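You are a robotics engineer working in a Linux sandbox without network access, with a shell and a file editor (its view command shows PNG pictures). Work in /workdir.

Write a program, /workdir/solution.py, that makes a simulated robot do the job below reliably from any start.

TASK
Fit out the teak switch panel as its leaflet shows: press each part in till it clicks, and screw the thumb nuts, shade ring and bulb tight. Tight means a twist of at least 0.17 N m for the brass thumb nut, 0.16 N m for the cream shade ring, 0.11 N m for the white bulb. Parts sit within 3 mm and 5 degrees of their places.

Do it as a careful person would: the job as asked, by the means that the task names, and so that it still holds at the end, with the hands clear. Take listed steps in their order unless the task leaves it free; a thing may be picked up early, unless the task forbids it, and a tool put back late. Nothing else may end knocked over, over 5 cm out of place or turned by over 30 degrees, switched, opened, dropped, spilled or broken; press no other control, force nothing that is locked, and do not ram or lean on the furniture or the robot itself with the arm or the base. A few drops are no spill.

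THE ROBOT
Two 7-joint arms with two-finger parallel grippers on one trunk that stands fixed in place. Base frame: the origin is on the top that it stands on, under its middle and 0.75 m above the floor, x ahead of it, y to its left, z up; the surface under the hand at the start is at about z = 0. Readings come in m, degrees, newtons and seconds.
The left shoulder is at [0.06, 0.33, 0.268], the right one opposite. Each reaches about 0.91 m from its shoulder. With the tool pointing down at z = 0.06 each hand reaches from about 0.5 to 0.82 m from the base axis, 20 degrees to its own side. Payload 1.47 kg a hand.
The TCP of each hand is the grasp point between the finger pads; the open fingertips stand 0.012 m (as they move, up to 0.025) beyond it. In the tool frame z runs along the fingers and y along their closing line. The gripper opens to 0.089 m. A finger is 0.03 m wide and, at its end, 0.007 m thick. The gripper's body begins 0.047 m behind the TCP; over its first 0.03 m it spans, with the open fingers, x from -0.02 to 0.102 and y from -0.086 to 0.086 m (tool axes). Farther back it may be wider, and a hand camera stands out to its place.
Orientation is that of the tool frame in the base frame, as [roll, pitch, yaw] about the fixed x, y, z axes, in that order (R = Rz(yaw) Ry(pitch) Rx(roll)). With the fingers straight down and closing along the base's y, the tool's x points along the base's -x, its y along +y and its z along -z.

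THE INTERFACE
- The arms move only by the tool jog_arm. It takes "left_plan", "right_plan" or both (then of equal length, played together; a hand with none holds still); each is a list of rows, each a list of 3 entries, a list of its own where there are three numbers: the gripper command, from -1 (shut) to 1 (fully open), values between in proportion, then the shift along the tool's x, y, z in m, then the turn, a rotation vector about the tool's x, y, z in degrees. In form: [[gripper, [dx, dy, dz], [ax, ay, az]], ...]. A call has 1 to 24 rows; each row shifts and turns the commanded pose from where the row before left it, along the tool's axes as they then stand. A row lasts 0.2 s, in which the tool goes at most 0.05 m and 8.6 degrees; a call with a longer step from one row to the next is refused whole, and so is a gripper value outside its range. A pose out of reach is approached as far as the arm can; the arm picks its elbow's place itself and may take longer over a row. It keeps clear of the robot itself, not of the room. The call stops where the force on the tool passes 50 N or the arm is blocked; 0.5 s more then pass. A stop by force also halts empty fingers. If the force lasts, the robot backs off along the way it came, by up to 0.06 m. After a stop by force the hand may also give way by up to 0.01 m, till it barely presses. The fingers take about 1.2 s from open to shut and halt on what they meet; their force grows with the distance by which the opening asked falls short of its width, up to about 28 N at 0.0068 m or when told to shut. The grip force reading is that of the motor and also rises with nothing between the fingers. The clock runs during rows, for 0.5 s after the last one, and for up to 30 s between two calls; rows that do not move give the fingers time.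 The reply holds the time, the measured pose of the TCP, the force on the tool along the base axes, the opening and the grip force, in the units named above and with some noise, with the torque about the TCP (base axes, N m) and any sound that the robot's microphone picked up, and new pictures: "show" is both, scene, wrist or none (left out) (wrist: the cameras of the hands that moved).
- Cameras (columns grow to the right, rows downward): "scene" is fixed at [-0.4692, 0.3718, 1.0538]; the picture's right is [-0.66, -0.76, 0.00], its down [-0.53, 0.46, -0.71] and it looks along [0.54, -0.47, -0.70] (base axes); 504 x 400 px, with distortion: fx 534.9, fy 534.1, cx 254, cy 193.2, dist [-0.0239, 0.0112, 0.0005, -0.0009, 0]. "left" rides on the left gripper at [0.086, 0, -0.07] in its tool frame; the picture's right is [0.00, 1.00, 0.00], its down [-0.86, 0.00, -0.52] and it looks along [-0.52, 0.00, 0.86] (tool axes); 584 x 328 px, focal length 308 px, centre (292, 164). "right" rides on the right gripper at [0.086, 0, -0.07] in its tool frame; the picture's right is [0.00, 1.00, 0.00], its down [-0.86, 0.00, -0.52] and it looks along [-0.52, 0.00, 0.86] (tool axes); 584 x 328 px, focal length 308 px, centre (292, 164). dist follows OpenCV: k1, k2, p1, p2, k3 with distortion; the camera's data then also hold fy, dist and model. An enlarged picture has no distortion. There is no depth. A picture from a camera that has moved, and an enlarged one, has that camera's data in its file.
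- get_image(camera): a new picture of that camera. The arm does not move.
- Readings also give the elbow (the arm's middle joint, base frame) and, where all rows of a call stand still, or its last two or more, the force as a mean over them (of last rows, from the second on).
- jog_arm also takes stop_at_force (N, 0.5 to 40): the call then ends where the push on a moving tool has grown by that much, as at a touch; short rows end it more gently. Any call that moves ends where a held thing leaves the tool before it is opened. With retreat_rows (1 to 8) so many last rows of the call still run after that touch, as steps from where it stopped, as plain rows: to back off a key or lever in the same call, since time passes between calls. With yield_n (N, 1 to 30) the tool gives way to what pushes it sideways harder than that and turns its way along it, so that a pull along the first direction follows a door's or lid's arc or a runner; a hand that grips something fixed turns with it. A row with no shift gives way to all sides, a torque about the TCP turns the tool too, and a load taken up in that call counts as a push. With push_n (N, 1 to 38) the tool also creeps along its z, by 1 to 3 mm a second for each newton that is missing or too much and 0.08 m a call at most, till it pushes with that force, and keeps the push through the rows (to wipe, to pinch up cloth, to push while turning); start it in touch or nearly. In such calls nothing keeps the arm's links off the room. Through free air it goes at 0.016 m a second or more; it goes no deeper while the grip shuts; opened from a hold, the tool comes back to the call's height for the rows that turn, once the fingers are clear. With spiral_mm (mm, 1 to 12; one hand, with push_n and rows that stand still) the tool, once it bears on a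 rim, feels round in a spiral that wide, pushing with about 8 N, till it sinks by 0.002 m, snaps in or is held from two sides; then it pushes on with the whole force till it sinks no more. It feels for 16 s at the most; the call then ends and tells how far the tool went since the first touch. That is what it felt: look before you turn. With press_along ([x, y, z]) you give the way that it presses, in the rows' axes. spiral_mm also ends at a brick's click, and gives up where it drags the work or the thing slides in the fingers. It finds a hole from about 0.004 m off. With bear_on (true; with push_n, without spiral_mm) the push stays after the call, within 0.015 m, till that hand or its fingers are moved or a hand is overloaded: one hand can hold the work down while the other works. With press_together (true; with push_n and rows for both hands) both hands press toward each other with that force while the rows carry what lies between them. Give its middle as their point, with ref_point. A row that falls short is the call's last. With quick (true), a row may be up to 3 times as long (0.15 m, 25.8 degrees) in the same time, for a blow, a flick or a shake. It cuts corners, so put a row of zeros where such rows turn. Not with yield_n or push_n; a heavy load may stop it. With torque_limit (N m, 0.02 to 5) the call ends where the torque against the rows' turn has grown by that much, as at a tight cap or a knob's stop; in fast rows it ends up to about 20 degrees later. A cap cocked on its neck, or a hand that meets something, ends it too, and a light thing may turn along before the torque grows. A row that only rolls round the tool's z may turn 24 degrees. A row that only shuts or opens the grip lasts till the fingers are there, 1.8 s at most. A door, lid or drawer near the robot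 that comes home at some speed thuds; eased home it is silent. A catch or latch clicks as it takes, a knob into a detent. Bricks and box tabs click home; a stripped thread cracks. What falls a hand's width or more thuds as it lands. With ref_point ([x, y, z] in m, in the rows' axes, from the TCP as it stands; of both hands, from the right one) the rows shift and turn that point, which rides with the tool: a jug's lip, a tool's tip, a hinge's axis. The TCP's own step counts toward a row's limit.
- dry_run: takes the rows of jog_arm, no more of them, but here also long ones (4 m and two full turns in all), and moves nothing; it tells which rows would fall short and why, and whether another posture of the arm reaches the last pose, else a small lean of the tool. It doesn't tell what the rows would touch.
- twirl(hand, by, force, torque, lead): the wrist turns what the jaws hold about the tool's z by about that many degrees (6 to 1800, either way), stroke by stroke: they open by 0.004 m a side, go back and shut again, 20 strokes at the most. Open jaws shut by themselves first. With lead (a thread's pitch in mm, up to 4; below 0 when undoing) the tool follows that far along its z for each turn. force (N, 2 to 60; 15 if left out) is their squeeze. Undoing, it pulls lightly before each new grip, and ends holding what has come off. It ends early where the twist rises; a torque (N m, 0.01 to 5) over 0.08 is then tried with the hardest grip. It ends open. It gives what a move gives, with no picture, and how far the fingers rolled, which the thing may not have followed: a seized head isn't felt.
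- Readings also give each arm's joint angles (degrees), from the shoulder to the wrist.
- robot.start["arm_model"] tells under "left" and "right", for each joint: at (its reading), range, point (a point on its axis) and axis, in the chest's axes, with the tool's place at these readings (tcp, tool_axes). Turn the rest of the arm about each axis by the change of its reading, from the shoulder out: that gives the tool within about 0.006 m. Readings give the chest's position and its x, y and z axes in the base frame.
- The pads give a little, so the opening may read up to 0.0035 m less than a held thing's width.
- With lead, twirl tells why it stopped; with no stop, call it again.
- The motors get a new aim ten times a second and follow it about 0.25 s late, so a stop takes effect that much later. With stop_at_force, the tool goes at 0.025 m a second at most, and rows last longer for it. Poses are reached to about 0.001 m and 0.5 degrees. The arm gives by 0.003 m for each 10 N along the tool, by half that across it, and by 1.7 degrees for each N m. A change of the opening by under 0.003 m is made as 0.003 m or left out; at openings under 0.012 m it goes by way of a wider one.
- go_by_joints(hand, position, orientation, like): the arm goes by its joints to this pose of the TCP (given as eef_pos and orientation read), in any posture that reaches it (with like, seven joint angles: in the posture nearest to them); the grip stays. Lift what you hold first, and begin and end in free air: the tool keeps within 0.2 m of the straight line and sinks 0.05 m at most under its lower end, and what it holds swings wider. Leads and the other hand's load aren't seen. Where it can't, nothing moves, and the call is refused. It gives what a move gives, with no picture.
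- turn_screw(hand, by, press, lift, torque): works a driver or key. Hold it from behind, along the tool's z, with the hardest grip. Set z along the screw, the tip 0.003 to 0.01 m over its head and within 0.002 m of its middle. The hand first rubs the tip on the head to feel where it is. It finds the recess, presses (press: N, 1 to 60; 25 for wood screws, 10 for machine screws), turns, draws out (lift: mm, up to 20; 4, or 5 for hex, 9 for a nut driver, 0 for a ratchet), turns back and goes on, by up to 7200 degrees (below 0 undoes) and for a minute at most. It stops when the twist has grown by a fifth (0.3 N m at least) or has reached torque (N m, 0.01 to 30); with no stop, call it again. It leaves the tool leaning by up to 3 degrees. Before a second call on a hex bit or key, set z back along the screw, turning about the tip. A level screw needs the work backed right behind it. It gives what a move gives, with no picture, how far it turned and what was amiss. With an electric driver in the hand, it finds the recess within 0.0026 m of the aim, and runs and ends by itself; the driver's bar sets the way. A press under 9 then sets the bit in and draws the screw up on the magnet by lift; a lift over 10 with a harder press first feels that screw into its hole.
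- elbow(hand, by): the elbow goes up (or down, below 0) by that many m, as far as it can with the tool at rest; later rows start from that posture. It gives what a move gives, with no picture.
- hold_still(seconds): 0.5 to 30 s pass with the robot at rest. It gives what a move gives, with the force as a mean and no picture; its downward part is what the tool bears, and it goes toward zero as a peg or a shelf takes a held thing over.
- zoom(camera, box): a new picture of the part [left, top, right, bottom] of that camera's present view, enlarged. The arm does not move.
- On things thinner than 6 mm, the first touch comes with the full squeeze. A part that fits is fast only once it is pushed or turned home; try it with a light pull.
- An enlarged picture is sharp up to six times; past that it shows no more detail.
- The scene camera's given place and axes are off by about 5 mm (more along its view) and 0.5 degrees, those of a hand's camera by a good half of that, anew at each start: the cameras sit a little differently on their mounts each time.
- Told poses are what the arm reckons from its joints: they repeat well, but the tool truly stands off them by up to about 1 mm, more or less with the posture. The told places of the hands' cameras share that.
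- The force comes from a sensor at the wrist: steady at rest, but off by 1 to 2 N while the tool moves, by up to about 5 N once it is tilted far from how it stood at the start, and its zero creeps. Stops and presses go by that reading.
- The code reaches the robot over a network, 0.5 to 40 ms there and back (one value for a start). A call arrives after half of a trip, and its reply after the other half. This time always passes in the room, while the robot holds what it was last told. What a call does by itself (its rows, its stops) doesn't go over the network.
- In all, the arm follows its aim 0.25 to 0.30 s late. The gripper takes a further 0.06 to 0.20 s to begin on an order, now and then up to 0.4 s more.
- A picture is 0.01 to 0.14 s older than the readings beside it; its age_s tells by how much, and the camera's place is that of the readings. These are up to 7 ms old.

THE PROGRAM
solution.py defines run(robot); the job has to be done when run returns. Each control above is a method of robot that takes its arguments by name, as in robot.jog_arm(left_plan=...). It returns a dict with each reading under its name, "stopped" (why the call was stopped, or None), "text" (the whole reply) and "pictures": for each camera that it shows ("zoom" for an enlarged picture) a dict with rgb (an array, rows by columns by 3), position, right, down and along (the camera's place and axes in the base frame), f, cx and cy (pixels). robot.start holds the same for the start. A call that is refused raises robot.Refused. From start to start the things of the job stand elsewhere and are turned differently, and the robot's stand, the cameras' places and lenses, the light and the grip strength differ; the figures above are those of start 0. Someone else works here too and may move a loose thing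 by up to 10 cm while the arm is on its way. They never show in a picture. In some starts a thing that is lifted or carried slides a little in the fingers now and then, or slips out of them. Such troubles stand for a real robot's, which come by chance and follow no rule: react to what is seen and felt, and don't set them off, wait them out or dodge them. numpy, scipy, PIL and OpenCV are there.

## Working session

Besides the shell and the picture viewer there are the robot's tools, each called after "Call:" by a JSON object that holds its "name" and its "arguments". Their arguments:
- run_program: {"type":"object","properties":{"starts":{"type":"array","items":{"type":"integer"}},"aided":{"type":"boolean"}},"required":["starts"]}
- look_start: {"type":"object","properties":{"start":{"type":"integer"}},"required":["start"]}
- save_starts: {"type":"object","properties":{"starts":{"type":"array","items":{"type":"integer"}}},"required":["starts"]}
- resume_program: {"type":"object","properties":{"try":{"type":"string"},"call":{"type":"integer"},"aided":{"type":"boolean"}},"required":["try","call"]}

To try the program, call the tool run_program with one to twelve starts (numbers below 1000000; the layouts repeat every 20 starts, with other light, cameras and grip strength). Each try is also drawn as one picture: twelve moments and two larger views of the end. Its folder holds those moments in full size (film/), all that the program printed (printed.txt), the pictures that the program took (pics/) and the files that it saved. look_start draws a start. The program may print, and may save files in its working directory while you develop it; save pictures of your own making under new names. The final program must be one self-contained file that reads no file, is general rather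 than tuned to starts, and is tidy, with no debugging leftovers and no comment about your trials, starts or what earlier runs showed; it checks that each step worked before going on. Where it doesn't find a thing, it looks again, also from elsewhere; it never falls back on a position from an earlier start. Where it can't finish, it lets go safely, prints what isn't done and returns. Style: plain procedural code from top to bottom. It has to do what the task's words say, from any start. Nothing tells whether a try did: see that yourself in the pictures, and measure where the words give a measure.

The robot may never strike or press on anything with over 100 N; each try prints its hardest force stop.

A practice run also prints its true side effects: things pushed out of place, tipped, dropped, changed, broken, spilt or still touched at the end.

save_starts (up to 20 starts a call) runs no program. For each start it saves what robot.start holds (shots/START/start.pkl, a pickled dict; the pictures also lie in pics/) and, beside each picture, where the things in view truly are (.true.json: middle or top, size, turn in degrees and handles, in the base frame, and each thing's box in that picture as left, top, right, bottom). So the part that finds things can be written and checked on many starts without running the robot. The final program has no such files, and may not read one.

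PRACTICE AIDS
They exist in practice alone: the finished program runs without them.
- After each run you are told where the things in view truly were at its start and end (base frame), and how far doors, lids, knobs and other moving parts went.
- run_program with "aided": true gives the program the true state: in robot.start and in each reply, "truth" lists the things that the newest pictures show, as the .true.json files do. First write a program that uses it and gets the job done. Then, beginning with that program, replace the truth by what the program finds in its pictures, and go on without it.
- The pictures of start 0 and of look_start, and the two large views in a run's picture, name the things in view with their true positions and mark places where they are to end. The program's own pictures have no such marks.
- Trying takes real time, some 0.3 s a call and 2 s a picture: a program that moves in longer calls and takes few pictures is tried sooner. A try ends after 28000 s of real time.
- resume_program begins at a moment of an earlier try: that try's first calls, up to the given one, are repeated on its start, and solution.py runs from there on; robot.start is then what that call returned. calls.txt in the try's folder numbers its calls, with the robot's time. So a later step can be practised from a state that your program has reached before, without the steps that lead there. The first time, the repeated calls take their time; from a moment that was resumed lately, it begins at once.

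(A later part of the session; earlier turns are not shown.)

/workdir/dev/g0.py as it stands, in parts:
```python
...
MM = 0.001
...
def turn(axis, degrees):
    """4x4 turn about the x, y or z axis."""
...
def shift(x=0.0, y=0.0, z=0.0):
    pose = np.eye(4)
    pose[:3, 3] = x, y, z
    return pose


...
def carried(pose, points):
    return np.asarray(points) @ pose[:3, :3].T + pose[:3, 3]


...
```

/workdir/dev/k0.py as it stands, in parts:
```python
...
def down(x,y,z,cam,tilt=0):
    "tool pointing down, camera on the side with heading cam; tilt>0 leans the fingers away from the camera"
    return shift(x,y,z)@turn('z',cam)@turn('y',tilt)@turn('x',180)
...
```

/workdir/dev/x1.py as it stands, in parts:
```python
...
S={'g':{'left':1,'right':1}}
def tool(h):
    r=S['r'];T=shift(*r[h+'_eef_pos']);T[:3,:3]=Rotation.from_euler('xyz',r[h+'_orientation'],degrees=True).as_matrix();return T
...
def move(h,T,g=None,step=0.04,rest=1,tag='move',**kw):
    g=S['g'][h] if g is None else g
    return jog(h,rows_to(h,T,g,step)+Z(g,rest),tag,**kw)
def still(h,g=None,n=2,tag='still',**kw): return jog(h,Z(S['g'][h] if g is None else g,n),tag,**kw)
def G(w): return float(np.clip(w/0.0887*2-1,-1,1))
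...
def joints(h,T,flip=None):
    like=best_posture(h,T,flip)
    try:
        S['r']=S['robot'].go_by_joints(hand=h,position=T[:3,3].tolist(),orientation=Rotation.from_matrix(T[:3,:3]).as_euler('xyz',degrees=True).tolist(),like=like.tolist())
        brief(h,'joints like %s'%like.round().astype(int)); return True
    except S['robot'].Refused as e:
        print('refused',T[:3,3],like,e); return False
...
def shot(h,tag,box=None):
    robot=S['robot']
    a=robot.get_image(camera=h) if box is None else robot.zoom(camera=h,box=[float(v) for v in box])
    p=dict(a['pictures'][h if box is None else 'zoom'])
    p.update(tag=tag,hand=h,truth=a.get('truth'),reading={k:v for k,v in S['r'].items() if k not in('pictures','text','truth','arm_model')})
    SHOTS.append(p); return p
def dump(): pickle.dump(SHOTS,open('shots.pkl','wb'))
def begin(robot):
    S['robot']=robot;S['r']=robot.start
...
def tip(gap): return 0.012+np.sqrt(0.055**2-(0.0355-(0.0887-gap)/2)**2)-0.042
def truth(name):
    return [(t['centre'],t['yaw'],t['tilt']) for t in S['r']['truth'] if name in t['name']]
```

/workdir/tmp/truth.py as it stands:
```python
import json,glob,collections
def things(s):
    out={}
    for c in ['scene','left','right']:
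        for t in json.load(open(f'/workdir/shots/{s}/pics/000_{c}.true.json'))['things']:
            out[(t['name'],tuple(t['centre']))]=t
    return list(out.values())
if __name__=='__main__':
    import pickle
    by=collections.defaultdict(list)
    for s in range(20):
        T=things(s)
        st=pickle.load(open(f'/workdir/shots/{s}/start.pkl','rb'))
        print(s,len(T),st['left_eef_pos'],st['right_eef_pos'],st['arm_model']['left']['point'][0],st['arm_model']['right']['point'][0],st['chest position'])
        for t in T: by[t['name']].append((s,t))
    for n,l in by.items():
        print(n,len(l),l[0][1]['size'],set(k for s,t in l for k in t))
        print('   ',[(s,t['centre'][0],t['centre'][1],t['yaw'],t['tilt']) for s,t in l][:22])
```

View /workdir/start0/pics/000_scene.png

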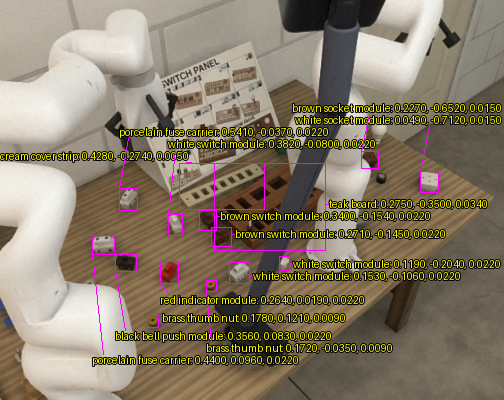

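View /workdir/tmp/leaf0.png

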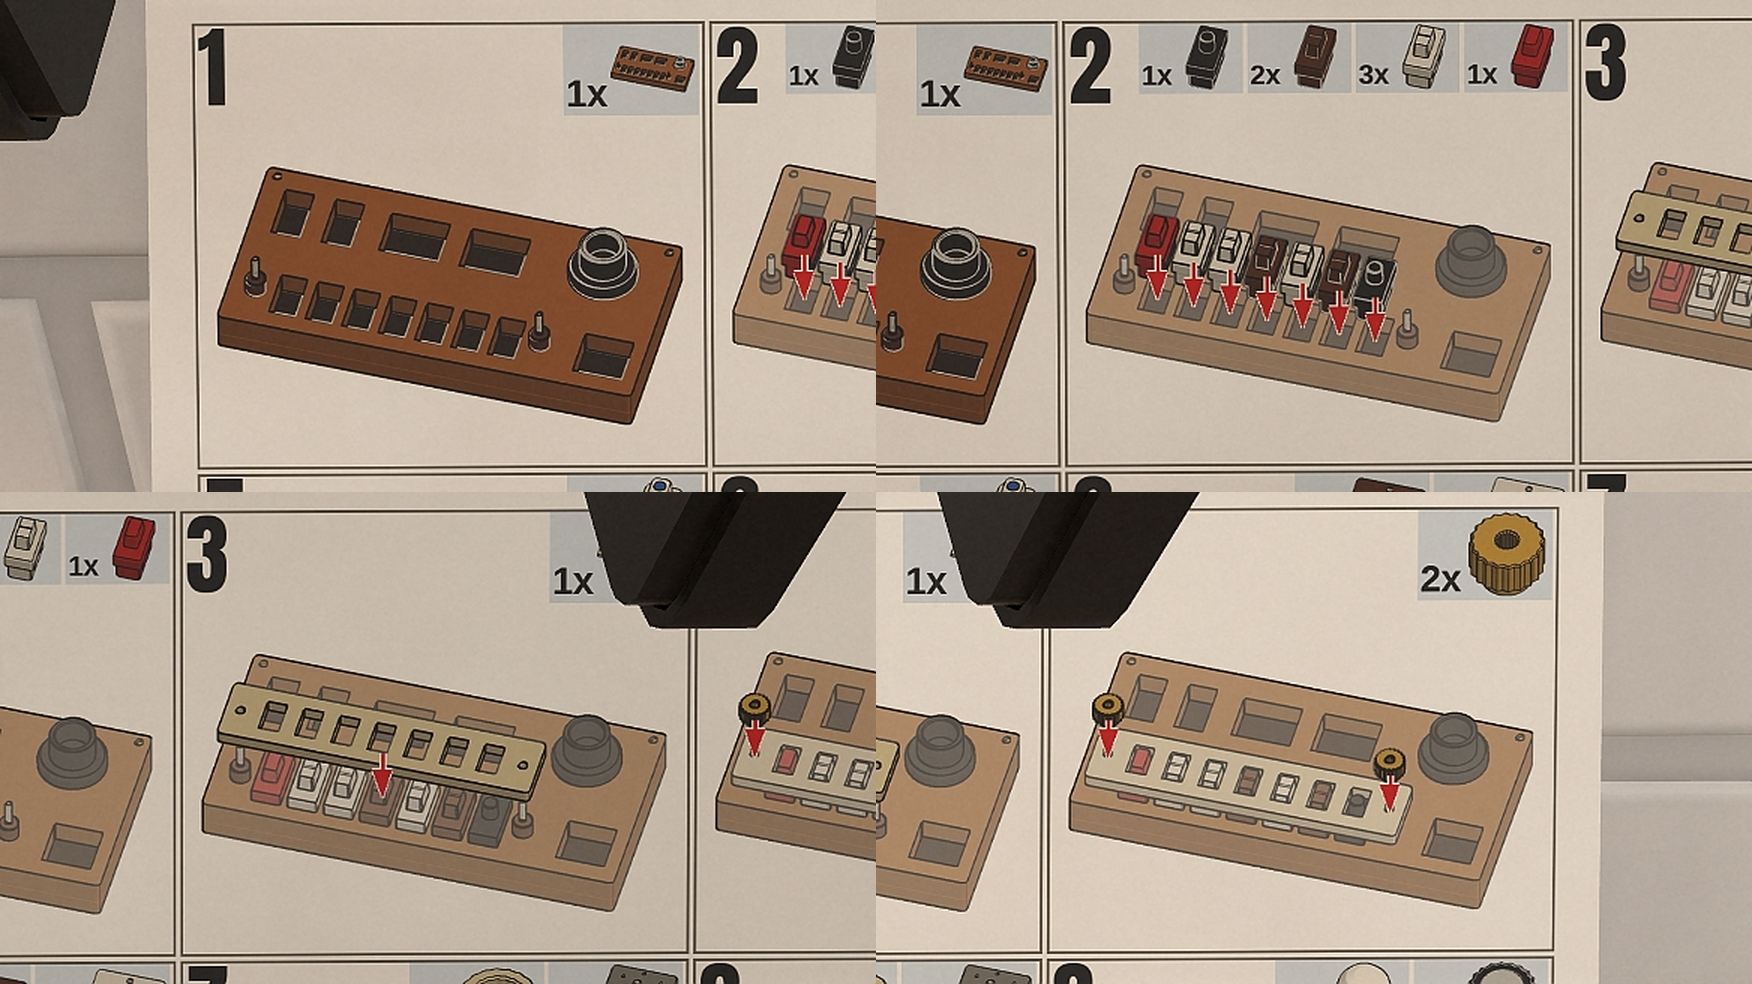

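```bash
cd /workdir && python3 - <<'E'
import sys;sys.path.insert(0,'tmp')
from truth import things
import pickle,numpy as np
ab={'teak board':'BOARD','cream cover strip':'strip','red indicator module':'red','white switch module':'wh','brown switch module':'br','black bell push module':'bell','porcelain fuse carrier':'fuse','brass thumb nut':'nut'}
for s in range(20):
    st=pickle.load(open(f'shots/{s}/start.pkl','rb'))
    print(s,np.round(st['left_eef_pos'],2),np.round(st['right_eef_pos'],2),' '.join(f"{ab.get(t['name'],t['name'].replace(' ','_')[:14])}({t['centre'][0]*1000:.0f},{t['centre'][1]*1000:.0f}"+(f",{t['yaw']:.0f}" if 'board' in t['name'] or 'strip' in t['name'] else '')+(f",T{t['tilt']}" if t['tilt'] else '')+")" for t in things(s) if t['name'] not in('white switch module','brown switch module') or np.hypot(t['centre'][0]-.06,abs(t['centre'][1])-.33)<0.14 or np.hypot(*t['centre'][:2])<0.15))
E
cat runs/008_start0/calls.txt | head -20; tail -40 runs/008_start0/printed.txt | cut -c1-260
```

```text
0 [ 0.39 -0.05  0.32] [ 0.19 -0.71  0.36] BOARD(275,-350,-90) strip(428,-274,-98) red(264,19) wh(119,-204) bell(356,83) nut(178,121) nut(172,-35) fuse(541,-37) fuse(440,96) white_socket_m(49,-712) brown_socket_m(227,-652) black_charger(316,-573,T90)
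1 [0.34 0.2  0.35] [ 0.45 -0.12  0.26] BOARD(263,-19,-92) strip(411,-73,-81) red(177,194) wh(94,-12) bell(179,265) nut(387,329) nut(448,190) fuse(267,389) fuse(185,444) white_socket_m(256,-399) brown_socket_m(126,-103) black_charger(514,-314,T90)
2 [ 0.39 -0.04  0.31] [ 0.37 -0.46  0.32] BOARD(275,-250,-90) strip(415,-130,-83) red(330,230) bell(31,149) nut(237,56) nut(410,45) fuse(500,107) fuse(148,-58) white_socket_m(283,-568) brown_socket_m(320,-657) green_night_li(416,-336)
3 [ 0.46 -0.01  0.26] [ 0.07 -0.73  0.36] BOARD(277,-449,-92) strip(420,-401,-92) red(167,-163) bell(176,-88) nut(112,-476) fuse(363,-226) white_socket_m(270,-698) brown_socket_m(351,-767) black_charger(412,-566,T90) green_night_li(146,-562) grey_regulator(112,-817) black_regulato(101,-634) cream_shade_ri(264,-840)
4 [0.35 0.18 0.34] [ 0.55 -0.33  0.22] BOARD(269,-22,-92) strip(440,-20,-92) br(176,330) bell(338,303) nut(395,160) nut(418,235) fuse(167,413) fuse(244,281) white_socket_m(290,-451) brown_socket_m(230,-307) black_charger(71,-223,T90) green_night_li(460,-214,T90) grey_regulator(338,-261)
5 [ 0.46 -0.05  0.23] [ 0.33 -0.51  0.28] BOARD(275,-350,-90) strip(420,-318,-90) br(124,-25) bell(461,21) nut(39,-131) nut(483,-59) fuse(361,-14) fuse(261,-65) white_socket_m(104,-566) brown_socket_m(141,-460) black_charger(280,-681,T90) green_night_li(481,-645) grey_regulator(170,-695)
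6 [ 0.39 -0.05  0.31] [ 0.55 -0.33  0.31] BOARD(257,-239,-87) strip(397,-239,-94) red(256,79) br(73,-111) br(102,207) nut(406,47) nut(307,-33) fuse(42,97) fuse(180,12) white_socket_m(502,-631) brown_socket_m(82,-231) black_charger(312,-530,T90) green_night_li(395,-411)
7 [ 0.38 -0.07  0.34] [ 0.36 -0.54  0.36] BOARD(281,-246,-91) strip(439,-241,-88) red(248,205) wh(74,-62) br(101,37) bell(289,98) nut(190,4) nut(371,17) fuse(522,56) fuse(547,140) white_socket_m(345,-526) brown_socket_m(359,-667) black_charger(423,-415,T90)
8 [0.39 0.24 0.27] [ 0.53 -0.07  0.34] BOARD(285,-97,-91) strip(425,-70,-90) red(414,210) br(4,89) nut(511,182) nut(301,206) fuse(362,116) fuse(207,118) white_socket_m(299,-474) black_charger(192,-445,T90) green_night_li(413,-161) grey_regulator(138,-162)
9 [ 0.46 -0.07  0.23] [ 0.55 -0.33  0.23] BOARD(291,-545,-87) strip(432,-483,-89) red(12,-249) wh(89,-107) br(170,-366) bell(362,-154) nut(343,-240) nut(227,-210) fuse(25,-143) fuse(317,-310) white_socket_m(115,-566) brown_socket_m(101,-807) black_charger(323,-788,T90)
10 [ 0.46 -0.04  0.25] [ 0.38 -0.48  0.36] BOARD(292,-258,-88) strip(425,-220,-90) red(363,-32) wh(57,-201) wh(115,-11) bell(381,25) nut(330,87) nut(463,200) fuse(66,162) fuse(293,-36) white_socket_m(152,-426) black_charger(433,-349,T103) green_night_li(308,-473)
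11 [ 0.39 -0.03  0.32] [ 0.55 -0.33  0.32] BOARD(257,-354,-88) strip(393,-325,89) red(386,85) bell(177,46) nut(457,-106) nut(514,-34) fuse(366,-33) white_socket_m(123,-648) brown_socket_m(22,-677) black_charger(516,-655,T90) green_night_li(363,-613) grey_regulator(79,-472)
12 [0.39 0.05 0.29] [ 0.42 -0.36  0.32] BOARD(282,-125,-89) strip(421,-98,-88) red(261,88) bell(171,179) nut(212,298) nut(203,118) fuse(411,206) fuse(105,106) white_socket_m(492,-420) brown_socket_m(495,-516) black_charger(453,-235,T90)
13 [ 0.46 -0.03  0.23] [ 0.41 -0.48  0.31] BOARD(292,-222,-87) strip(425,-220,-90) red(129,208) bell(196,1) nut(86,-251) nut(84,-158) fuse(105,-13) fuse(381,34) brown_socket_m(343,-650) black_charger(255,-684,T90) green_night_li(514,-534)
14 [0.39 0.04 0.29] [ 0.25 -0.68  0.29] BOARD(278,-150,-89) strip(423,-206,-99) red(346,58) br(86,34) wh(152,238) bell(153,62) nut(107,-75) nut(272,51) fuse(378,262) fuse(241,154) white_socket_m(138,-208) brown_socket_m(239,-514) black_charger(422,-33,T90)
15 [ 0.46 -0.08  0.27] [ 0.38 -0.52  0.36] BOARD(281,-299,89) strip(422,-278,-91) red(169,-10) br(151,-256) bell(254,35) nut(228,-80) nut(569,-12) fuse(80,-66) fuse(362,-38) brown_socket_m(348,-557) green_night_li(437,-389) grey_regulator(300,-747)
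16 [ 0.39 -0.05  0.3 ] [ 0.43 -0.33  0.3 ] BOARD(277,-258,-89) strip(425,-197,-93) red(52,-242) br(124,225) bell(423,24) nut(610,18) nut(271,203) fuse(160,13) fuse(238,72) white_socket_m(130,-223) brown_socket_m(479,-517) black_charger(360,-574,T90)
17 [ 0.46 -0.02  0.28] [ 0.07 -0.73  0.25] BOARD(296,-381,-89) strip(445,-352,-89) bell(155,-143) nut(257,-149) nut(447,97) fuse(354,-149) fuse(350,-64) white_socket_m(235,-668) brown_socket_m(120,-541) black_charger(450,-541,T90) green_night_li(217,-590)
18 [ 0.39 -0.04  0.3 ] [ 0.2  -0.71  0.29] BOARD(296,-252,-94) strip(444,-301,88) red(9,-165) wh(11,121) br(105,5) br(79,-225) bell(239,29) nut(380,-6) nut(248,268) fuse(336,50) fuse(443,176) white_socket_m(322,-628) brown_socket_m(72,-535) black_charger(154,-679,T90)
19 [ 0.39 -0.03  0.28] [ 0.36 -0.53  0.34] BOARD(275,-350,-90) strip(405,-305,-88) red(94,-69) bell(132,42) nut(590,-32) nut(307,12) fuse(199,-50) fuse(385,-87) white_socket_m(283,-556) brown_socket_m(302,-652) grey_regulator(339,-747)
1 5.2 s go_by_joints
2 6.5 s jog_arm
3 10.7 s go_by_joints
4 12.6 s jog_arm
5 13.9 s jog_arm
6 14.9 s jog_arm
7 15.8 s jog_arm
8 16.8 s jog_arm
9 18.6 s jog_arm
10 19.5 s jog_arm
11 20.9 s jog_arm
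12 20.9 s get_image
13 23.5 s go_by_joints
14 24.8 s jog_arm
15 25.8 s jog_arm
16 26.7 s jog_arm
17 27.6 s jog_arm
18 27.6 s get_image
19 31.6 s jog_arm
20 33.1 s jog_arm
  settle t 78.5 r [ 230.1 -316.8   81.5] [179.9, 0.1, 90.2] F [-0.3, -0.3, -0.4] T [0.03, -0.04, 0.0] gap 0.0461 27.2 q [ 42 -82 -57 181 -57  81 -48]  []
  settle t 79.5 r [ 229.8 -317.9   81.4] [180.0, 0.1, 90.1] F [-0.2, -0.1, -0.5] T [0.02, -0.03, 0.0] gap 0.0461 27.4 q [ 41 -82 -56 181 -57  81 -48]  []
  settle t 80.4 r [ 230.1 -316.6   82.3] [180.0, 0.1, 89.7] F [-0.1, -0.1, -0.4] T [0.01, -0.01, 0.0] gap 0.0461 27.6 q [ 42 -82 -56 181 -56  81 -47]  []
seat z 0.05764863591852569
down t 82.5 r [ 230.5 -316.5   76.8] [-180.0, 0.1, 89.6] F [-0.1, -0.3, -0.1] T [0.07, -0.01, 0.01] gap 0.0461 27.3 q [  53 -102  -70  179  -70  102  -37] STOP ["stopped in row 5 (right hand): the force on the tool changed by as much as was asked; the commande
spiral t 88.5 r [ 230.6 -320.5   59. ] [179.9, 0.2, 90.5] F [0.8, 0.1, 0.7] T [0.0, 0.03, 0.01] gap 0.0461 26.9 q [  50 -105  -78  181  -78  105  -40] STOP ['the right tool went since the first touch: [0.0, -0.0037, -0.0177]', 'heard: snap', 'stopped in row 10
rest t 89.6 r [ 230.6 -320.5   59. ] [179.9, 0.2, 90.5] F [0.5, -0.1, 0.3] T [0.02, 0.04, 0.0] gap 0.0461 27.6 q [  50 -105  -78  181  -78  105  -40]  []
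open t 90.8 r [ 230.6 -320.5   58.9] [179.9, 0.2, 90.5] F [0.0, -0.1, -0.2] T [0.0, 0.01, 0.0] gap 0.056 0.0 q [  50 -105  -78  181  -78  105  -40]  []
move t 91.9 r [ 230.2 -317.4  127.7] [179.9, 0.0, 90.0] F [0.1, -0.1, -0.4] T [0.0, 0.01, 0.0] gap 0.056 0.1 q [  60 -100  -53  174  -54  103  -36]  []
[([0.231, -0.233, 0.037], 90.0, 0), ([0.231, -0.262, 0.037], 90.0, 0), ([0.119, -0.204, 0.022], 97.0, 0), ([0.23, -0.32, 0.037], -90.0, 0), ([0.153, -0.106, 0.022], 3.0, 0), ([0.271, -0.145, 0.022], -11.0, 0), ([0.356, 0.083, 0.022], 132.0, 0)]
========= 5 (-0.0025, -0.002)
still t 93.2 r [ 230.1 -317.3  127.6] [179.9, 0.0, 90.0] F [0.1, -0.1, -0.4] T [0.01, 0.02, 0.0] gap 0.0599 0.0 q [  60 -100  -53  174  -54  103  -36]  []
joints like [ 43 -32  -1 161  -1  51  53] t 95.7 r [ 270.9 -144.3  143.8] [180.0, 0.1, -11.2] F [0.1, 0.0, -0.5] T [0.0, 0.0, -0.01] gap 0.0599 0.1 q [ 41 -32   0 161   0  51  52]  []
move t 96.8 r [ 271.5 -145.4   73.3] [-179.9, 0.1, -11.1] F [0.1, -0.4, -0.3] T [0.05, 0.01, 0.0] gap 0.0599 0.2 q [ 41 -20   0 166   0  34  52]  []
move t 98.1 r [ 270.9 -144.3   45.9] [179.5, -0.4, -10.6] F [-1.6, 0.2, 6.2] T [-0.23, 0.04, -0.04] gap 0.0605 1.7 q [ 40 -13   2 167  -1  27  53]  []
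  settle t 99.1 r [ 271.3 -144.8   45.7] [179.5, 0.2, -11.3] F [-5.4, 1.1, 14.0] T [-0.56, 0.22, -0.14] gap 0.0612 3.0 q [ 40 -13   1 167   0  27  52]  []
  settle t 100.0 r [ 271.3 -144.4   45.6] [179.5, 0.0, -11.1] F [-5.0, 0.7, 16.7] T [-0.68, 0.25, -0.23] gap 0.0612 4.2 q [ 40 -13   1 167   0  27  53]  []
  settle t 100.9 r [ 271.1 -145.5   45.5] [179.6, -0.1, -11.1] F [-8.4, -1.0, 25.3] T [-1.05, 0.32, -0.32] gap 0.0628 7.0 q [ 40 -13   1 167   0  26  53]  []
close t 102.8 r [ 270.5 -151.    48. ] [178.8, -0.1, -11.4] F [-10.3, -14.2, 37.2] T [-1.45, 0.49, -0.19] gap 0.0461 27.8 q [ 40 -14   1 167  -1  28  53]  []
still t 103.7 r [ 270.6 -150.9   48. ] [178.8, -0.1, -11.4] F [-10.2, -14.1, 37.1] T [-1.44, 0.49, -0.2] gap 0.0461 27.8 q [ 40 -14   1 167  -1  28  53]  []
move t 105.1 r [ 269.4 -145.1  133.1] [-177.5, 0.1, -10.2] F [0.3, -0.4, -0.7] T [0.05, 0.04, 0.0] gap 0.0461 26.4 q [ 40 -33   0 164   2  47  49]  []
joints like [ -16  -66   -1  179   -1   68 -106] t 108.8 r [ 227.5 -380.8  128. ] [180.0, 0.1, 89.8] F [0.2, -0.1, -0.5] T [0.01, 0.04, 0.0] gap 0.0461 26.9 q [ -15  -66   -3  179   -3   68 -105]  []
move t 110.2 r [ 227.8 -380.9   81.3] [180.0, -0.1, 90.2] F [-0.1, -0.4, 0.3] T [0.01, -0.03, 0.0] gap 0.0461 27.2 q [ 16 -73 -51 181 -51  72 -74]  []
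  settle t 111.2 r [ 227.8 -380.9   81.3] [180.0, -0.1, 90.2] F [-0.2, -0.2, 0.1] T [0.02, -0.02, 0.0] gap 0.0461 27.1 q [ 16 -73 -51 181 -51  72 -74]  []
  settle t 112.1 r [ 227.4 -380.2   81.2] [180.0, -0.1, 89.7] F [-0.1, -0.3, -0.2] T [0.05, -0.03, 0.0] gap 0.0461 27.0 q [ 17 -74 -52 181 -52  74 -72]  []
  settle t 113.0 r [ 227.2 -380.1   82.3] [-179.7, 0.3, 90.2] F [-0.3, -0.3, -0.3] T [0.04, -0.04, 0.0] gap 0.0461 26.9 q [ 17 -74 -51 181 -52  74 -72]  []
seat z 0.05764863591852569
down t 114.2 r [ 227.9 -380.6   81.3] [180.0, 0.3, 90.2] F [0.2, -0.5, 0.2] T [0.03, 0.01, 0.0] gap 0.0461 26.6 q [ 17 -74 -52 181 -52  74 -72] STOP ["stopped in row 3 (right hand): the force on the tool changed by as much as was asked; the commanded pose now 
spiral t 121.5 r [ 231.2 -378.6   63.4] [179.9, -0.7, 90.3] F [-0.6, -0.5, 0.5] T [0.0, -0.04, -0.01] gap 0.0461 26.9 q [ 17 -68 -57 182 -57  67 -72] STOP ['the right tool went since the first touch: [0.0028, 0.0023, -0.0179]', 'heard: snap', 'stops so far: 1'
rest t 122.6 r [ 231.3 -378.6   63.4] [-180.0, -0.7, 90.3] F [-0.9, -0.2, -0.6] T [0.0, -0.03, -0.02] gap 0.0461 27.0 q [ 17 -68 -57 182 -57  67 -72]  ['stops so far: 1']
open t 123.8 r [ 231.3 -378.6   63.4] [-180.0, -0.7, 90.3] F [0.1, -0.5, 0.0] T [0.07, 0.01, 0.01] gap 0.056 0.1 q [ 17 -68 -57 182 -57  67 -72]  ['stops so far: 1']
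move t 124.9 r [ 227.6 -381.2  127.8] [180.0, -0.1, 89.8] F [0.0, -0.1, -0.1] T [0.0, 0.0, 0.0] gap 0.056 0.2 q [ 20 -80 -42 176 -41  83 -72]  ['stops so far: 1']
[([0.231, -0.232, 0.037], 90.0, 0), ([0.231, -0.261, 0.037], 90.0, 0), ([0.119, -0.204, 0.022], 97.0, 0), ([0.231, -0.319, 0.037], -90.0, 0), ([0.153, -0.106, 0.022], 3.0, 0), ([0.231, -0.377, 0.037], 90.0, 0), ([0.356, 0.083, 0.022], 132.0, 0)]
joints like [-44 -29   1 141   1  69 -43] t 126.9 r [ 300.4 -550.5  249.3] [-179.8, 0.2, 0.0] F [0.1, -0.3, -0.3] T [0.04, -0.01, 0.02] gap 0.056 0.1 q [-42 -29  -1 140   0  69 -42]  ['stops so far: 1']
joints like [ 13 -11   3 122  32 102  43] t 128.7 l [300.  120.  300.4] [-179.7, 44.9, 30.3] F [0.2, -0.3, -0.6] T [0.0, 0.09, -0.04] gap 0.0887 0.1 q [ 13 -11   3 122  32 102  43]  ['stops so far: 1']
still t 129.6 l [300.  120.1 300.2] [-179.7, 44.9, 30.5] F [0.1, -0.1, -0.4] T [-0.01, 0.07, -0.02] gap 0.0887 0.0 q [ 13 -11   3 122  32 102  43]  ['stops so far: 1']
refused [0.1  0.22 0.3 ] [-54.0686 -85.1959 -12.0185 162.234   27.7354 140.5867  55.    ] it found no way there; nothing moved
still t 130.6 l [300.  120.1 300.2] [-179.7, 44.9, 30.5] F [0.2, -0.1, -0.5] T [-0.01, 0.09, -0.03] gap 0.0887 0.0 q [ 13 -11   3 122  32 102  43]  ['stops so far: 1']
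joints like [ 20  17  -6  73  42 140  49] t 132.3 l [350.2 100.4 449.7] [-179.9, 59.7, 15.3] F [0.1, 0.1, -0.4] T [-0.02, 0.08, -0.01] gap 0.0887 0.0 q [ 18  16  -3  73  42 139  49]  ['stops so far: 1']
still t 133.2 l [350.  100.4 449.7] [-179.9, 59.8, 15.3] F [0.1, 0.1, -0.3] T [-0.01, 0.08, 0.0] gap 0.0887 0.0 q [ 18  16  -3  73  42 139  49]  ['stops so far: 1']
```

```bash
cd /workdir && python3 - <<'E'
import pickle,glob
out={}
for r in ['005','006','007']:
  for p in pickle.load(open(f'runs/{r}_start0/shots.pkl','rb')):
    for t in p['truth'] or []: out[(t['name'],tuple(t['centre']))]=t
for t in out.values(): print(t['name'],t['centre'],t['size'],t['yaw'],t['tilt'],{k:v for k,v in t.items() if k not in('name','centre','size','yaw','tilt','box','foot_top_z')})
E
python3 - <<'E'
import pickle
print(pickle.load(open('/workdir/tmp/PB.pkl','rb')))
E
cat dev/t2.py dev/t4.py
```

```text
teak board [0.275, -0.35, 0.034] [0.33, 0.16, 0.068] -90.0 0 {}
cream cover strip [0.428, -0.274, 0.005] [0.25, 0.054, 0.01] -98.0 0 {}
red indicator module [0.264, 0.019, 0.022] [0.024, 0.046, 0.044] 26.0 0 {}
white switch module [0.382, -0.08, 0.022] [0.024, 0.046, 0.044] 74.0 0 {}
white switch module [0.119, -0.204, 0.022] [0.024, 0.046, 0.044] 97.0 0 {}
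brown switch module [0.34, -0.154, 0.022] [0.024, 0.046, 0.044] -92.0 0 {}
white switch module [0.153, -0.106, 0.022] [0.024, 0.046, 0.044] 3.0 0 {}
brown switch module [0.271, -0.145, 0.022] [0.024, 0.046, 0.044] -11.0 0 {}
black bell push module [0.356, 0.083, 0.022] [0.024, 0.046, 0.044] 132.0 0 {}
brass thumb nut [0.178, 0.121, 0.009] [0.024, 0.024, 0.018] -68.0 0 {}
brass thumb nut [0.172, -0.035, 0.009] [0.024, 0.024, 0.018] 59.0 0 {}
porcelain fuse carrier [0.541, -0.037, 0.022] [0.028, 0.052, 0.044] -150.0 0 {}
porcelain fuse carrier [0.44, 0.096, 0.022] [0.028, 0.052, 0.044] -32.0 0 {}
white socket module [0.049, -0.712, 0.015] [0.052, 0.046, 0.03] 125.0 0 {}
brown socket module [0.227, -0.652, 0.015] [0.052, 0.046, 0.03] 60.0 0 {}
black charger [0.316, -0.573, 0.011] [0.036, 0.022, 0.06] 119.0 90 {}
green night light [0.423, -0.494, 0.031] [0.036, 0.026, 0.062] 33.0 0 {}
{'L': 330, 'W': 160, 'H': np.float64(30.71941942962487), 'cr': np.float64(3.693114747875031), 'sw': np.float64(20.996164889264026), 'sd': np.float64(38.90256111743147), 's0': np.float64(-117.54019449333006), 'pitch': np.float64(29.247421429175382), 'sy': np.float64(-45.034127143229405), 'rw': np.float64(38.81168053751598), 'rd': np.float64(38.87005970257334), 'rx': np.float64(134.17176526169237), 'ry': np.float64(-44.99276147382848), 'kw': np.float64(47.02302290501056), 'kd': np.float64(38.93106848454486), 'k1': np.float64(-37.978895246075375), 'k2': np.float64(26.146802753658754), 'ky': np.float64(37.98500017139365), 'fw': np.float64(22.881285599207285), 'fd': np.float64(44.88202681069624), 'f1': np.float64(-135.04071855100065), 'f2': np.float64(-95.10182501776136), 'fy': np.float64(38.00407219447191), 'hx': np.float64(112.0540554779869), 'hy': np.float64(37.744128387822116), 'hin': np.float64(14.297663556814078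), 'htop': np.float64(65.27316021637004), 'hr': np.float64(26.833484018975224), 'hh': np.float64(42.13415963949889), 'hb': np.float64(3.5348425122697207), 'hn': np.float64(17.79713821512792), 't1': np.float64(-143.46086735364176), 't2': np.float64(83.31129587958827), 'ty': np.float64(-45.0724486618752), 'tr': np.float64(7.837405023740934), 'th': np.float64(42.9971656618711), 'ur': np.float64(2.7853086713136266), 'uh': np.float64(66.45569342326775)}
from meas import *
p=pickle.load(open('/workdir/tmp/PB.pkl','rb'))
for k in ('H','htop','hh','th','uh'): p[k]+=1.28
sh=board(p)
T0=shift(0.275,-0.35,0)@turn('z',-90)
def calib(P,T0):
    rel=[]
    for q in P:
        v=make_view(q,told_camera(q)); oth=[(FING,tool_of(q))]
        pose,s,n=fit_shape(sh,T0,v,[5,5,5,.3,.3,.3],oth,reaches=(6,5,4,3,2,2,1,1))
        pose,s,n=fit_shape(sh,pose,v,[5,5,5,1,1,1],oth,reaches=(2,1,1,1))
        print(q['tag'],round(s,2),n)
        if s>0.6: rel.append((v['camera'],inverse(v['camera'])@pose))
    def res(x):
        B=T0@shift(x[6],x[7],x[9])@turn('z',x[8])
        return np.concatenate([pose_step(inverse(B)@c@step_pose(x[:6])@m)*np.repeat([1000,57.3*3],3) for c,m in rel])
    r=least_squares(res,np.zeros(10),x_scale=[.001]*8+[.1,.001])
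    print(r.x*np.r_[np.repeat([1000,57.3],3),1000,1000,1,1000]);print(r.fun.reshape(-1,6)/np.repeat([1,3],3))
    return step_pose(r.x[:6])
P=pickle.load(open('/workdir/runs/005_start0/shots.pkl','rb'))
P2=pickle.load(open('/workdir/runs/006_start0/shots.pkl','rb'))
fix=calib([q for q in P if q['tag'].startswith('board ')],T0)
pickle.dump(fix,open('/workdir/tmp/fix0.pkl','wb'))
for q in P[:12:3]: print(pose_step(inverse(tool_of(q))@told_camera(q)@fix)*np.repeat([1000,57.3],3))
from meas import *
P=pickle.load(open('/workdir/runs/006_start0/shots.pkl','rb'))
P1=pickle.load(open('/workdir/runs/005_start0/shots.pkl','rb'))
fix=pickle.load(open('/workdir/tmp/fix0.pkl','rb'))
def at(x,y,yaw): return shift(x,y,0)@turn('z',yaw)
JOBS={'red':(module,PM,at(.264,.019,26)),'white':(module,PM,at(.382,-.08,74)),'bell':(bell,dict(PM,kw=12,kt=.5),at(.356,.083,132)),'fuse':(fuse,PF,at(.44,.096,-32)),'nut':(nut,PN,at(.178,.121,0)),
 'bsock':(socket,PS,at(.227,-.652,60)),'reg':(reg,PR,at(.084,-.451,65)),'ring':(ring,PG,at(.472,-.744,0)),'knob':(ring,PK,at(.151,-.634,0)),'bulb':(bulb,PU,at(.272,-.756,0)),
 'charger':(charger,PC,shift(.316,-.573,.011)@turn('z',119)@turn('x',-90)@shift(0,0,-.03)),'night':(night,PL,at(.423,-.494,33)),'strip':(strip,PT,at(.428,-.274,-98)),'rack':(rack,PA,at(.417,-.651,-90))}
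ims=[]
for n in sys.argv[1:]:
    b,p,T=JOBS[n];sh=b(p);obs=[]
    for q in (P if n!='strip' else [P1[i] for i in (7,8,9,10,12)]):
        if q['tag']!=n and n!='strip': continue
        v=make_view(q,told_camera(q)@(fix if q['hand']=='right' else np.eye(4)));oth=[(FING,tool_of(q))]
        best=max((fit_shape(sh,shift(dx,dy,.0007)@(T if f==0 else shift(*T[:3,3]+T[:3,:3]@[0,0,.03])@turn('z',180)@shift(*-(T[:3,3]+T[:3,:3]@[0,0,.03]))@T),v,[4,4,1,.2,.2,2],oth,reaches=(10,8,6,4,3,2,2)) for dx in(-.002,.002) for dy in(-.002,.002) for f in ((0,1) if n=='charger' else (0,))),key=lambda r:r[1])
        obs.append(dict(view=v,pose=best[0],others=oth,spread=[2,2,1,.2,.2,1]))
    print(n)
    p=measure(b,p,[k for k in p if not(n=='bell' and k in('kd','kr','kb'))],obs,(5,4,3,2,2),verbose=False)
    print(np.round([o['share'] for o in obs],2))
    ims+=[overlay(o['view'],[(b(p),o['pose'])],o['others'])[:,110:474] for o in obs[-3:]]
sheet(ims,6,'/workdir/tmp/sheet_%s.png'%sys.argv[1])
```

View /workdir/tmp/leaf1.png

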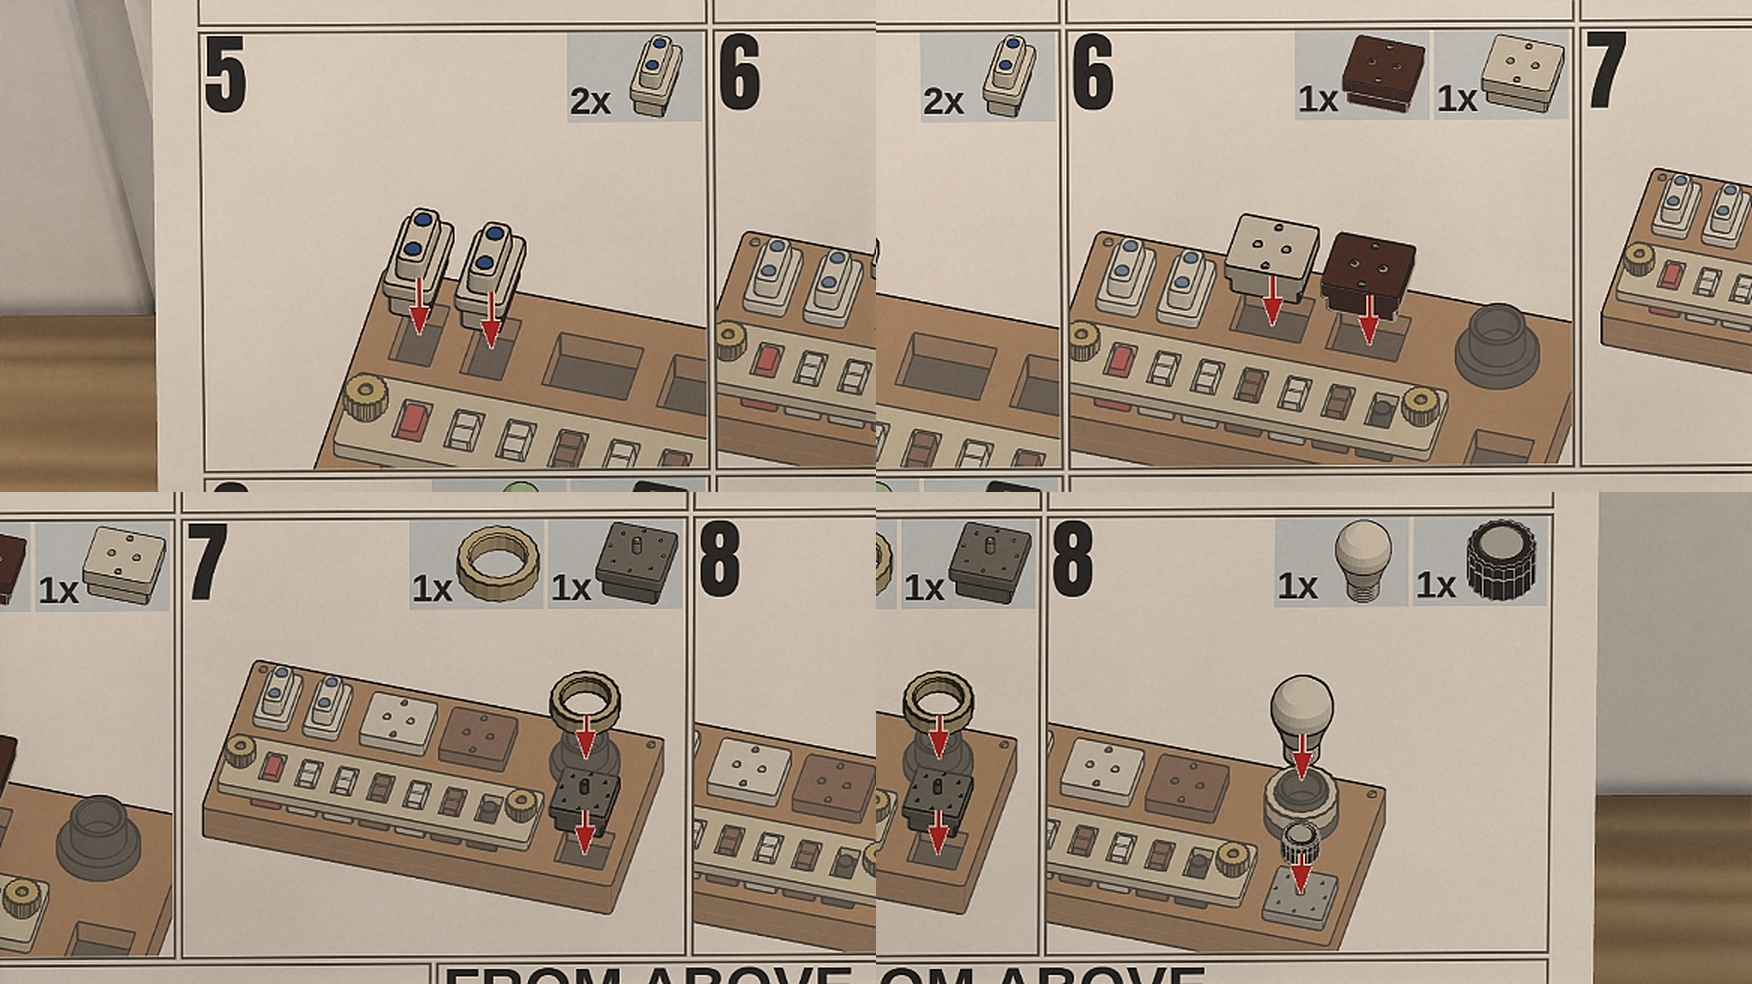

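```bash
cd /workdir && cat > dev/x2.py <<'E'
B=shift(0.275,-0.35,0)@turn('z',-90)
def brief(h,tag=''):
    r=S['r']
    extra=[l[:150] for l in r['text'].split('\n') if not l.startswith(('left_','right_','chest','clock','stops so')) and 'joints allow' not in l and 'force on the tool changed' not in l]
    f=lambda v,n=1:' '.join(f'{x:.{n}f}' for x in v)
    print(tag,f"t{r['clock']:.0f}",h[0],f(np.array(r[h+'_eef_pos'])*1000),'|',f(r[h+'_orientation']),'F',f(r[h+'_wrist_force']),'T',f(r[h+'_wrist_torque'],2),'g',r[h+'_finger_gap'],r[h+'_grasp_force'],'q',f(r[h+'_joint angles'],0),'STOP' if r['stopped'] else '',extra or '')
def pick(h,x,y,cam,zt,w,flip=False,spare=0.012,lift=0.12):
    z=zt+tip(w); P=down(x,y,z,cam)
    still(h,G(w+spare),1,'open')
    if not joints(h,shift(0,0,lift)@P,flip): joints(h,shift(0,0,lift)@P,not flip)
    move(h,shift(0,0,0.035)@P); move(h,P,step=0.005,stop_at_force=5)
    still(h,-1,1,'close')
    move(h,shift(0,0,lift)@P)
    return z
def over(h,bx,by,foot,z,cam,flip,above):
    X=carried(B,[bx*MM,by*MM,foot*MM]); Q=down(X[0],X[1],X[2]+z,cam)
    if not joints(h,shift(0,0,0.11)@Q,flip): joints(h,shift(0,0,0.11)@Q,not flip)
    move(h,shift(0,0,above+0.01)@Q,step=0.02); move(h,shift(0,0,above)@Q,step=0.02)
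    print('seat z',Q[2,3]); return Q
def press(h,Q,w,rim=0.012,f=20):
    move(h,shift(0,0,-0.002)@Q,step=0.004,rest=0,stop_at_force=6,tag='down')
    if tool(h)[2,3]>Q[2,3]+rim: still(h,-1,10,'spiral',push_n=f,spiral_mm=5)
    else: still(h,-1,5,'push',push_n=f)
    still(h,G(w+0.01),1,'open'); move(h,shift(0,0,0.08)@tool(h))
E
cat > dev/mk.sh <<'E'
#!/bin/bash
cd /workdir/dev
( cat g0.py; sed -n '2,/^if __name__/p' k0.py | grep -v '^if __name__'; cat x1.py x2.py $1 ) > ../solution.py
E
cat > dev/e5.py <<'E'
def run(robot):
    begin(robot)
    joints('left',down(0.3,0.3,0.25,90))
    h='right'
    for slot,(x,y,yaw) in enumerate([(0.264,0.019,26),(0.382,-0.08,74),(0.119,-0.204,97),(0.34,-0.154,88),(0.153,-0.106,3),(0.271,-0.145,-11),(0.356,0.083,132)]):
        print('=========',slot)
        z=pick(h,x,y,yaw,0.0205 if slot!=5 else 0.034,0.046 if slot!=5 else 0.0225,True)
        Q=over(h,-117+29*slot,-45,15,z,90,True,0.022)
        press(h,Q,0.046 if slot!=5 else 0.0225)
    shot(h,'after'); print(truth('module')[:7])
    print('strip')
    z=pick(h,0.428,-0.274,82,0.002,0.054,True)
    shot(h,'held')
    Q=over(h,-30,-45,45,z,90,True,0.028)
    shot(h,'over')
    dump()
E
dev/mk.sh e5.py
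```

```text
(no output)
```

Call:
{"name": "run_program", "arguments": {"starts": [0], "aided": true}}

```text
start 0: the program crashed; ended at 144 s after 69 calls; force stops 1, the hardest at 69 N; side effects: sb gang5 is still touched; picture: runs/009_start0/film.png
truly, at the start (base frame, m): teak board middle [0.275, -0.35, 0.034], turned -90.0 degrees; cream cover strip middle [0.428, -0.274, 0.005], turned -98.0 degrees; red indicator module middle [0.264, 0.019, 0.022], turned 26.0 degrees; white switch module middle [0.382, -0.08, 0.022], turned 74.0 degrees; white switch module middle [0.119, -0.204, 0.022], turned 97.0 degrees; brown switch module middle [0.34, -0.154, 0.022], turned -92.0 degrees; white switch module middle [0.153, -0.106, 0.022], turned 3.0 degrees; brown switch module middle [0.271, -0.145, 0.022], turned -11.0 degrees; black bell push module middle [0.356, 0.083, 0.022], turned 132.0 degrees; brass thumb nut middle [0.178, 0.121, 0.009], turned -68.0 degrees; brass thumb nut middle [0.172, -0.035, 0.009], turned 59.0 degrees; porcelain fuse carrier middle [0.541, -0.037, 0.022], turned -150.0 degrees; porcelain fuse carrier middle [0.44, 0.096, 0.022], turned -32.0 degrees; white socket module middle [0.049, -0.712, 0.015], turned 125.0 degrees; brown socket module middle [0.227, -0.652, 0.015], turned 60.0 degrees; black charger middle [0.316, -0.573, 0.011], turned 119.0 degrees
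truly, at the end (base frame, m): teak board middle [0.262, -0.393, 0.034], turned -83.0 degrees; cream cover strip middle [0.428, -0.274, 0.005], turned -98.0 degrees; red indicator module middle [0.19, -0.194, 0.012], turned 76.0 degrees; white switch module middle [0.219, -0.278, 0.045], turned 66.0 degrees; white switch module middle [0.119, -0.204, 0.022], turned 97.0 degrees; brown switch module middle [0.224, -0.317, 0.055], turned -90.0 degrees; white switch module middle [0.182, -0.198, 0.114], turned 36.0 degrees; brown switch module middle [0.271, -0.145, 0.022], turned -11.0 degrees; black bell push module middle [0.356, 0.083, 0.022], turned 132.0 degrees; brass thumb nut middle [0.178, 0.121, 0.009], turned -68.0 degrees; brass thumb nut middle [0.172, -0.035, 0.009], turned 59.0 degrees; porcelain fuse carrier middle [0.541, -0.037, 0.022], turned -150.0 degrees; porcelain fuse carrier middle [0.44, 0.096, 0.022], turned -32.0 degrees; white socket module middle [0.049, -0.712, 0.015], turned 125.0 degrees; green night light middle [0.423, -0.494, 0.031], turned 33.0 degrees; grey regulator module middle [0.084, -0.451, 0.021], turned 65.0 degrees
ove t136 r 153.2 -106.5 78.3 | 179.8 -0.1 2.9 F -0.2 -0.2 -0.2 T 0.02 -0.03 0.00 g 0.0589 0.1 q -34 -5 98 144 -171 -36 -126  
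move t138 r 153.3 -105.5 43.7 | 179.8 -0.1 2.9 F -0.3 -0.2 -0.3 T 0.02 -0.04 0.01 g 0.0589 0.0 q -52 -14 111 146 -154 -31 -146  
close t140 r 153.2 -105.6 43.6 | 180.0 0.1 3.0 F -0.3 0.0 -0.3 T -0.01 -0.02 0.00 g 0.0461 26.8 q -53 -14 112 146 -154 -31 -146  
move t141 r 152.7 -106.6 164.2 | 179.9 0.2 3.0 F -0.1 -0.1 -0.6 T 0.00 -0.02 0.01 g 0.0461 27.2 q -2 -21 57 140 -158 -55 -144  
refused [ 0.23   -0.349   0.1686] [ -91.0168  -56.1449   48.4494  156.734  -139.4384  -72.8893   17.    ] it found no way there; nothing moved
refused [ 0.23   -0.349   0.1686] [ -7.0845 -69.51     0.6677 172.926    0.643   76.5835 -97.    ] it found no way there; nothing moved
move t143 r 182.4 -197.5 135.3 | 179.7 -0.3 36.0 F 0.1 -0.1 -0.6 T 0.00 0.02 0.00 g 0.0461 27.1 q 33 -20 11 153 -175 -46 -175  ['right hand out of reach, approached as far as the arm can: row 6 (row 6: joint 5, 7 at its end (1 is at the shoulder); short by 0.013 m and 4.0 degree']
move t144 r 181.9 -198.0 135.2 | 179.8 -0.3 35.9 F 0.2 -0.1 -0.4 T 0.00 0.04 0.00 g 0.0461 27.5 q 33 -20 11 153 -175 -46 -175  ['right hand out of reach, approached as far as the arm can: row 1 (row 1: joint 5, 7 at its end (1 is at the shoulder); short by 0.019 m and 6.0 degree']
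seat z 0.05864863591852569
Traceback (most recent call last):
  File "solution.py", line 370, in run
    press(h,Q,0.046 if slot!=5 else 0.0225)
    ~~~~~^^^^^^^^^^^^^^^^^^^^^^^^^^^^^^^^^^
  File "solution.py", line 358, in press
    move(h,shift(0,0,-0.002)@Q,step=0.004,rest=0,stop_at_force=6,tag='down')
    ~~~~^^^^^^^^^^^^^^^^^^^^^^^^^^^^^^^^^^^^^^^^^^^^^^^^^^^^^^^^^^^^^^^^^^^^
  File "solution.py", line 306, in move
    return jog(h,rows_to(h,T,g,step)+Z(g,rest),tag,**kw)
  File "solution.py", line 302, in jog
    S['r']=S['robot'].jog_arm(**{h+'_plan':rows},**kw); S['g'][h]=rows[-1][0]; brief(h,tag); return S['r']
           ~~~~~~~~~~~~~~~~~~^^^^^^^^^^^^^^^^^^^^^^^^^
Refused: the rows must be a list of 1 to 24 entries
```

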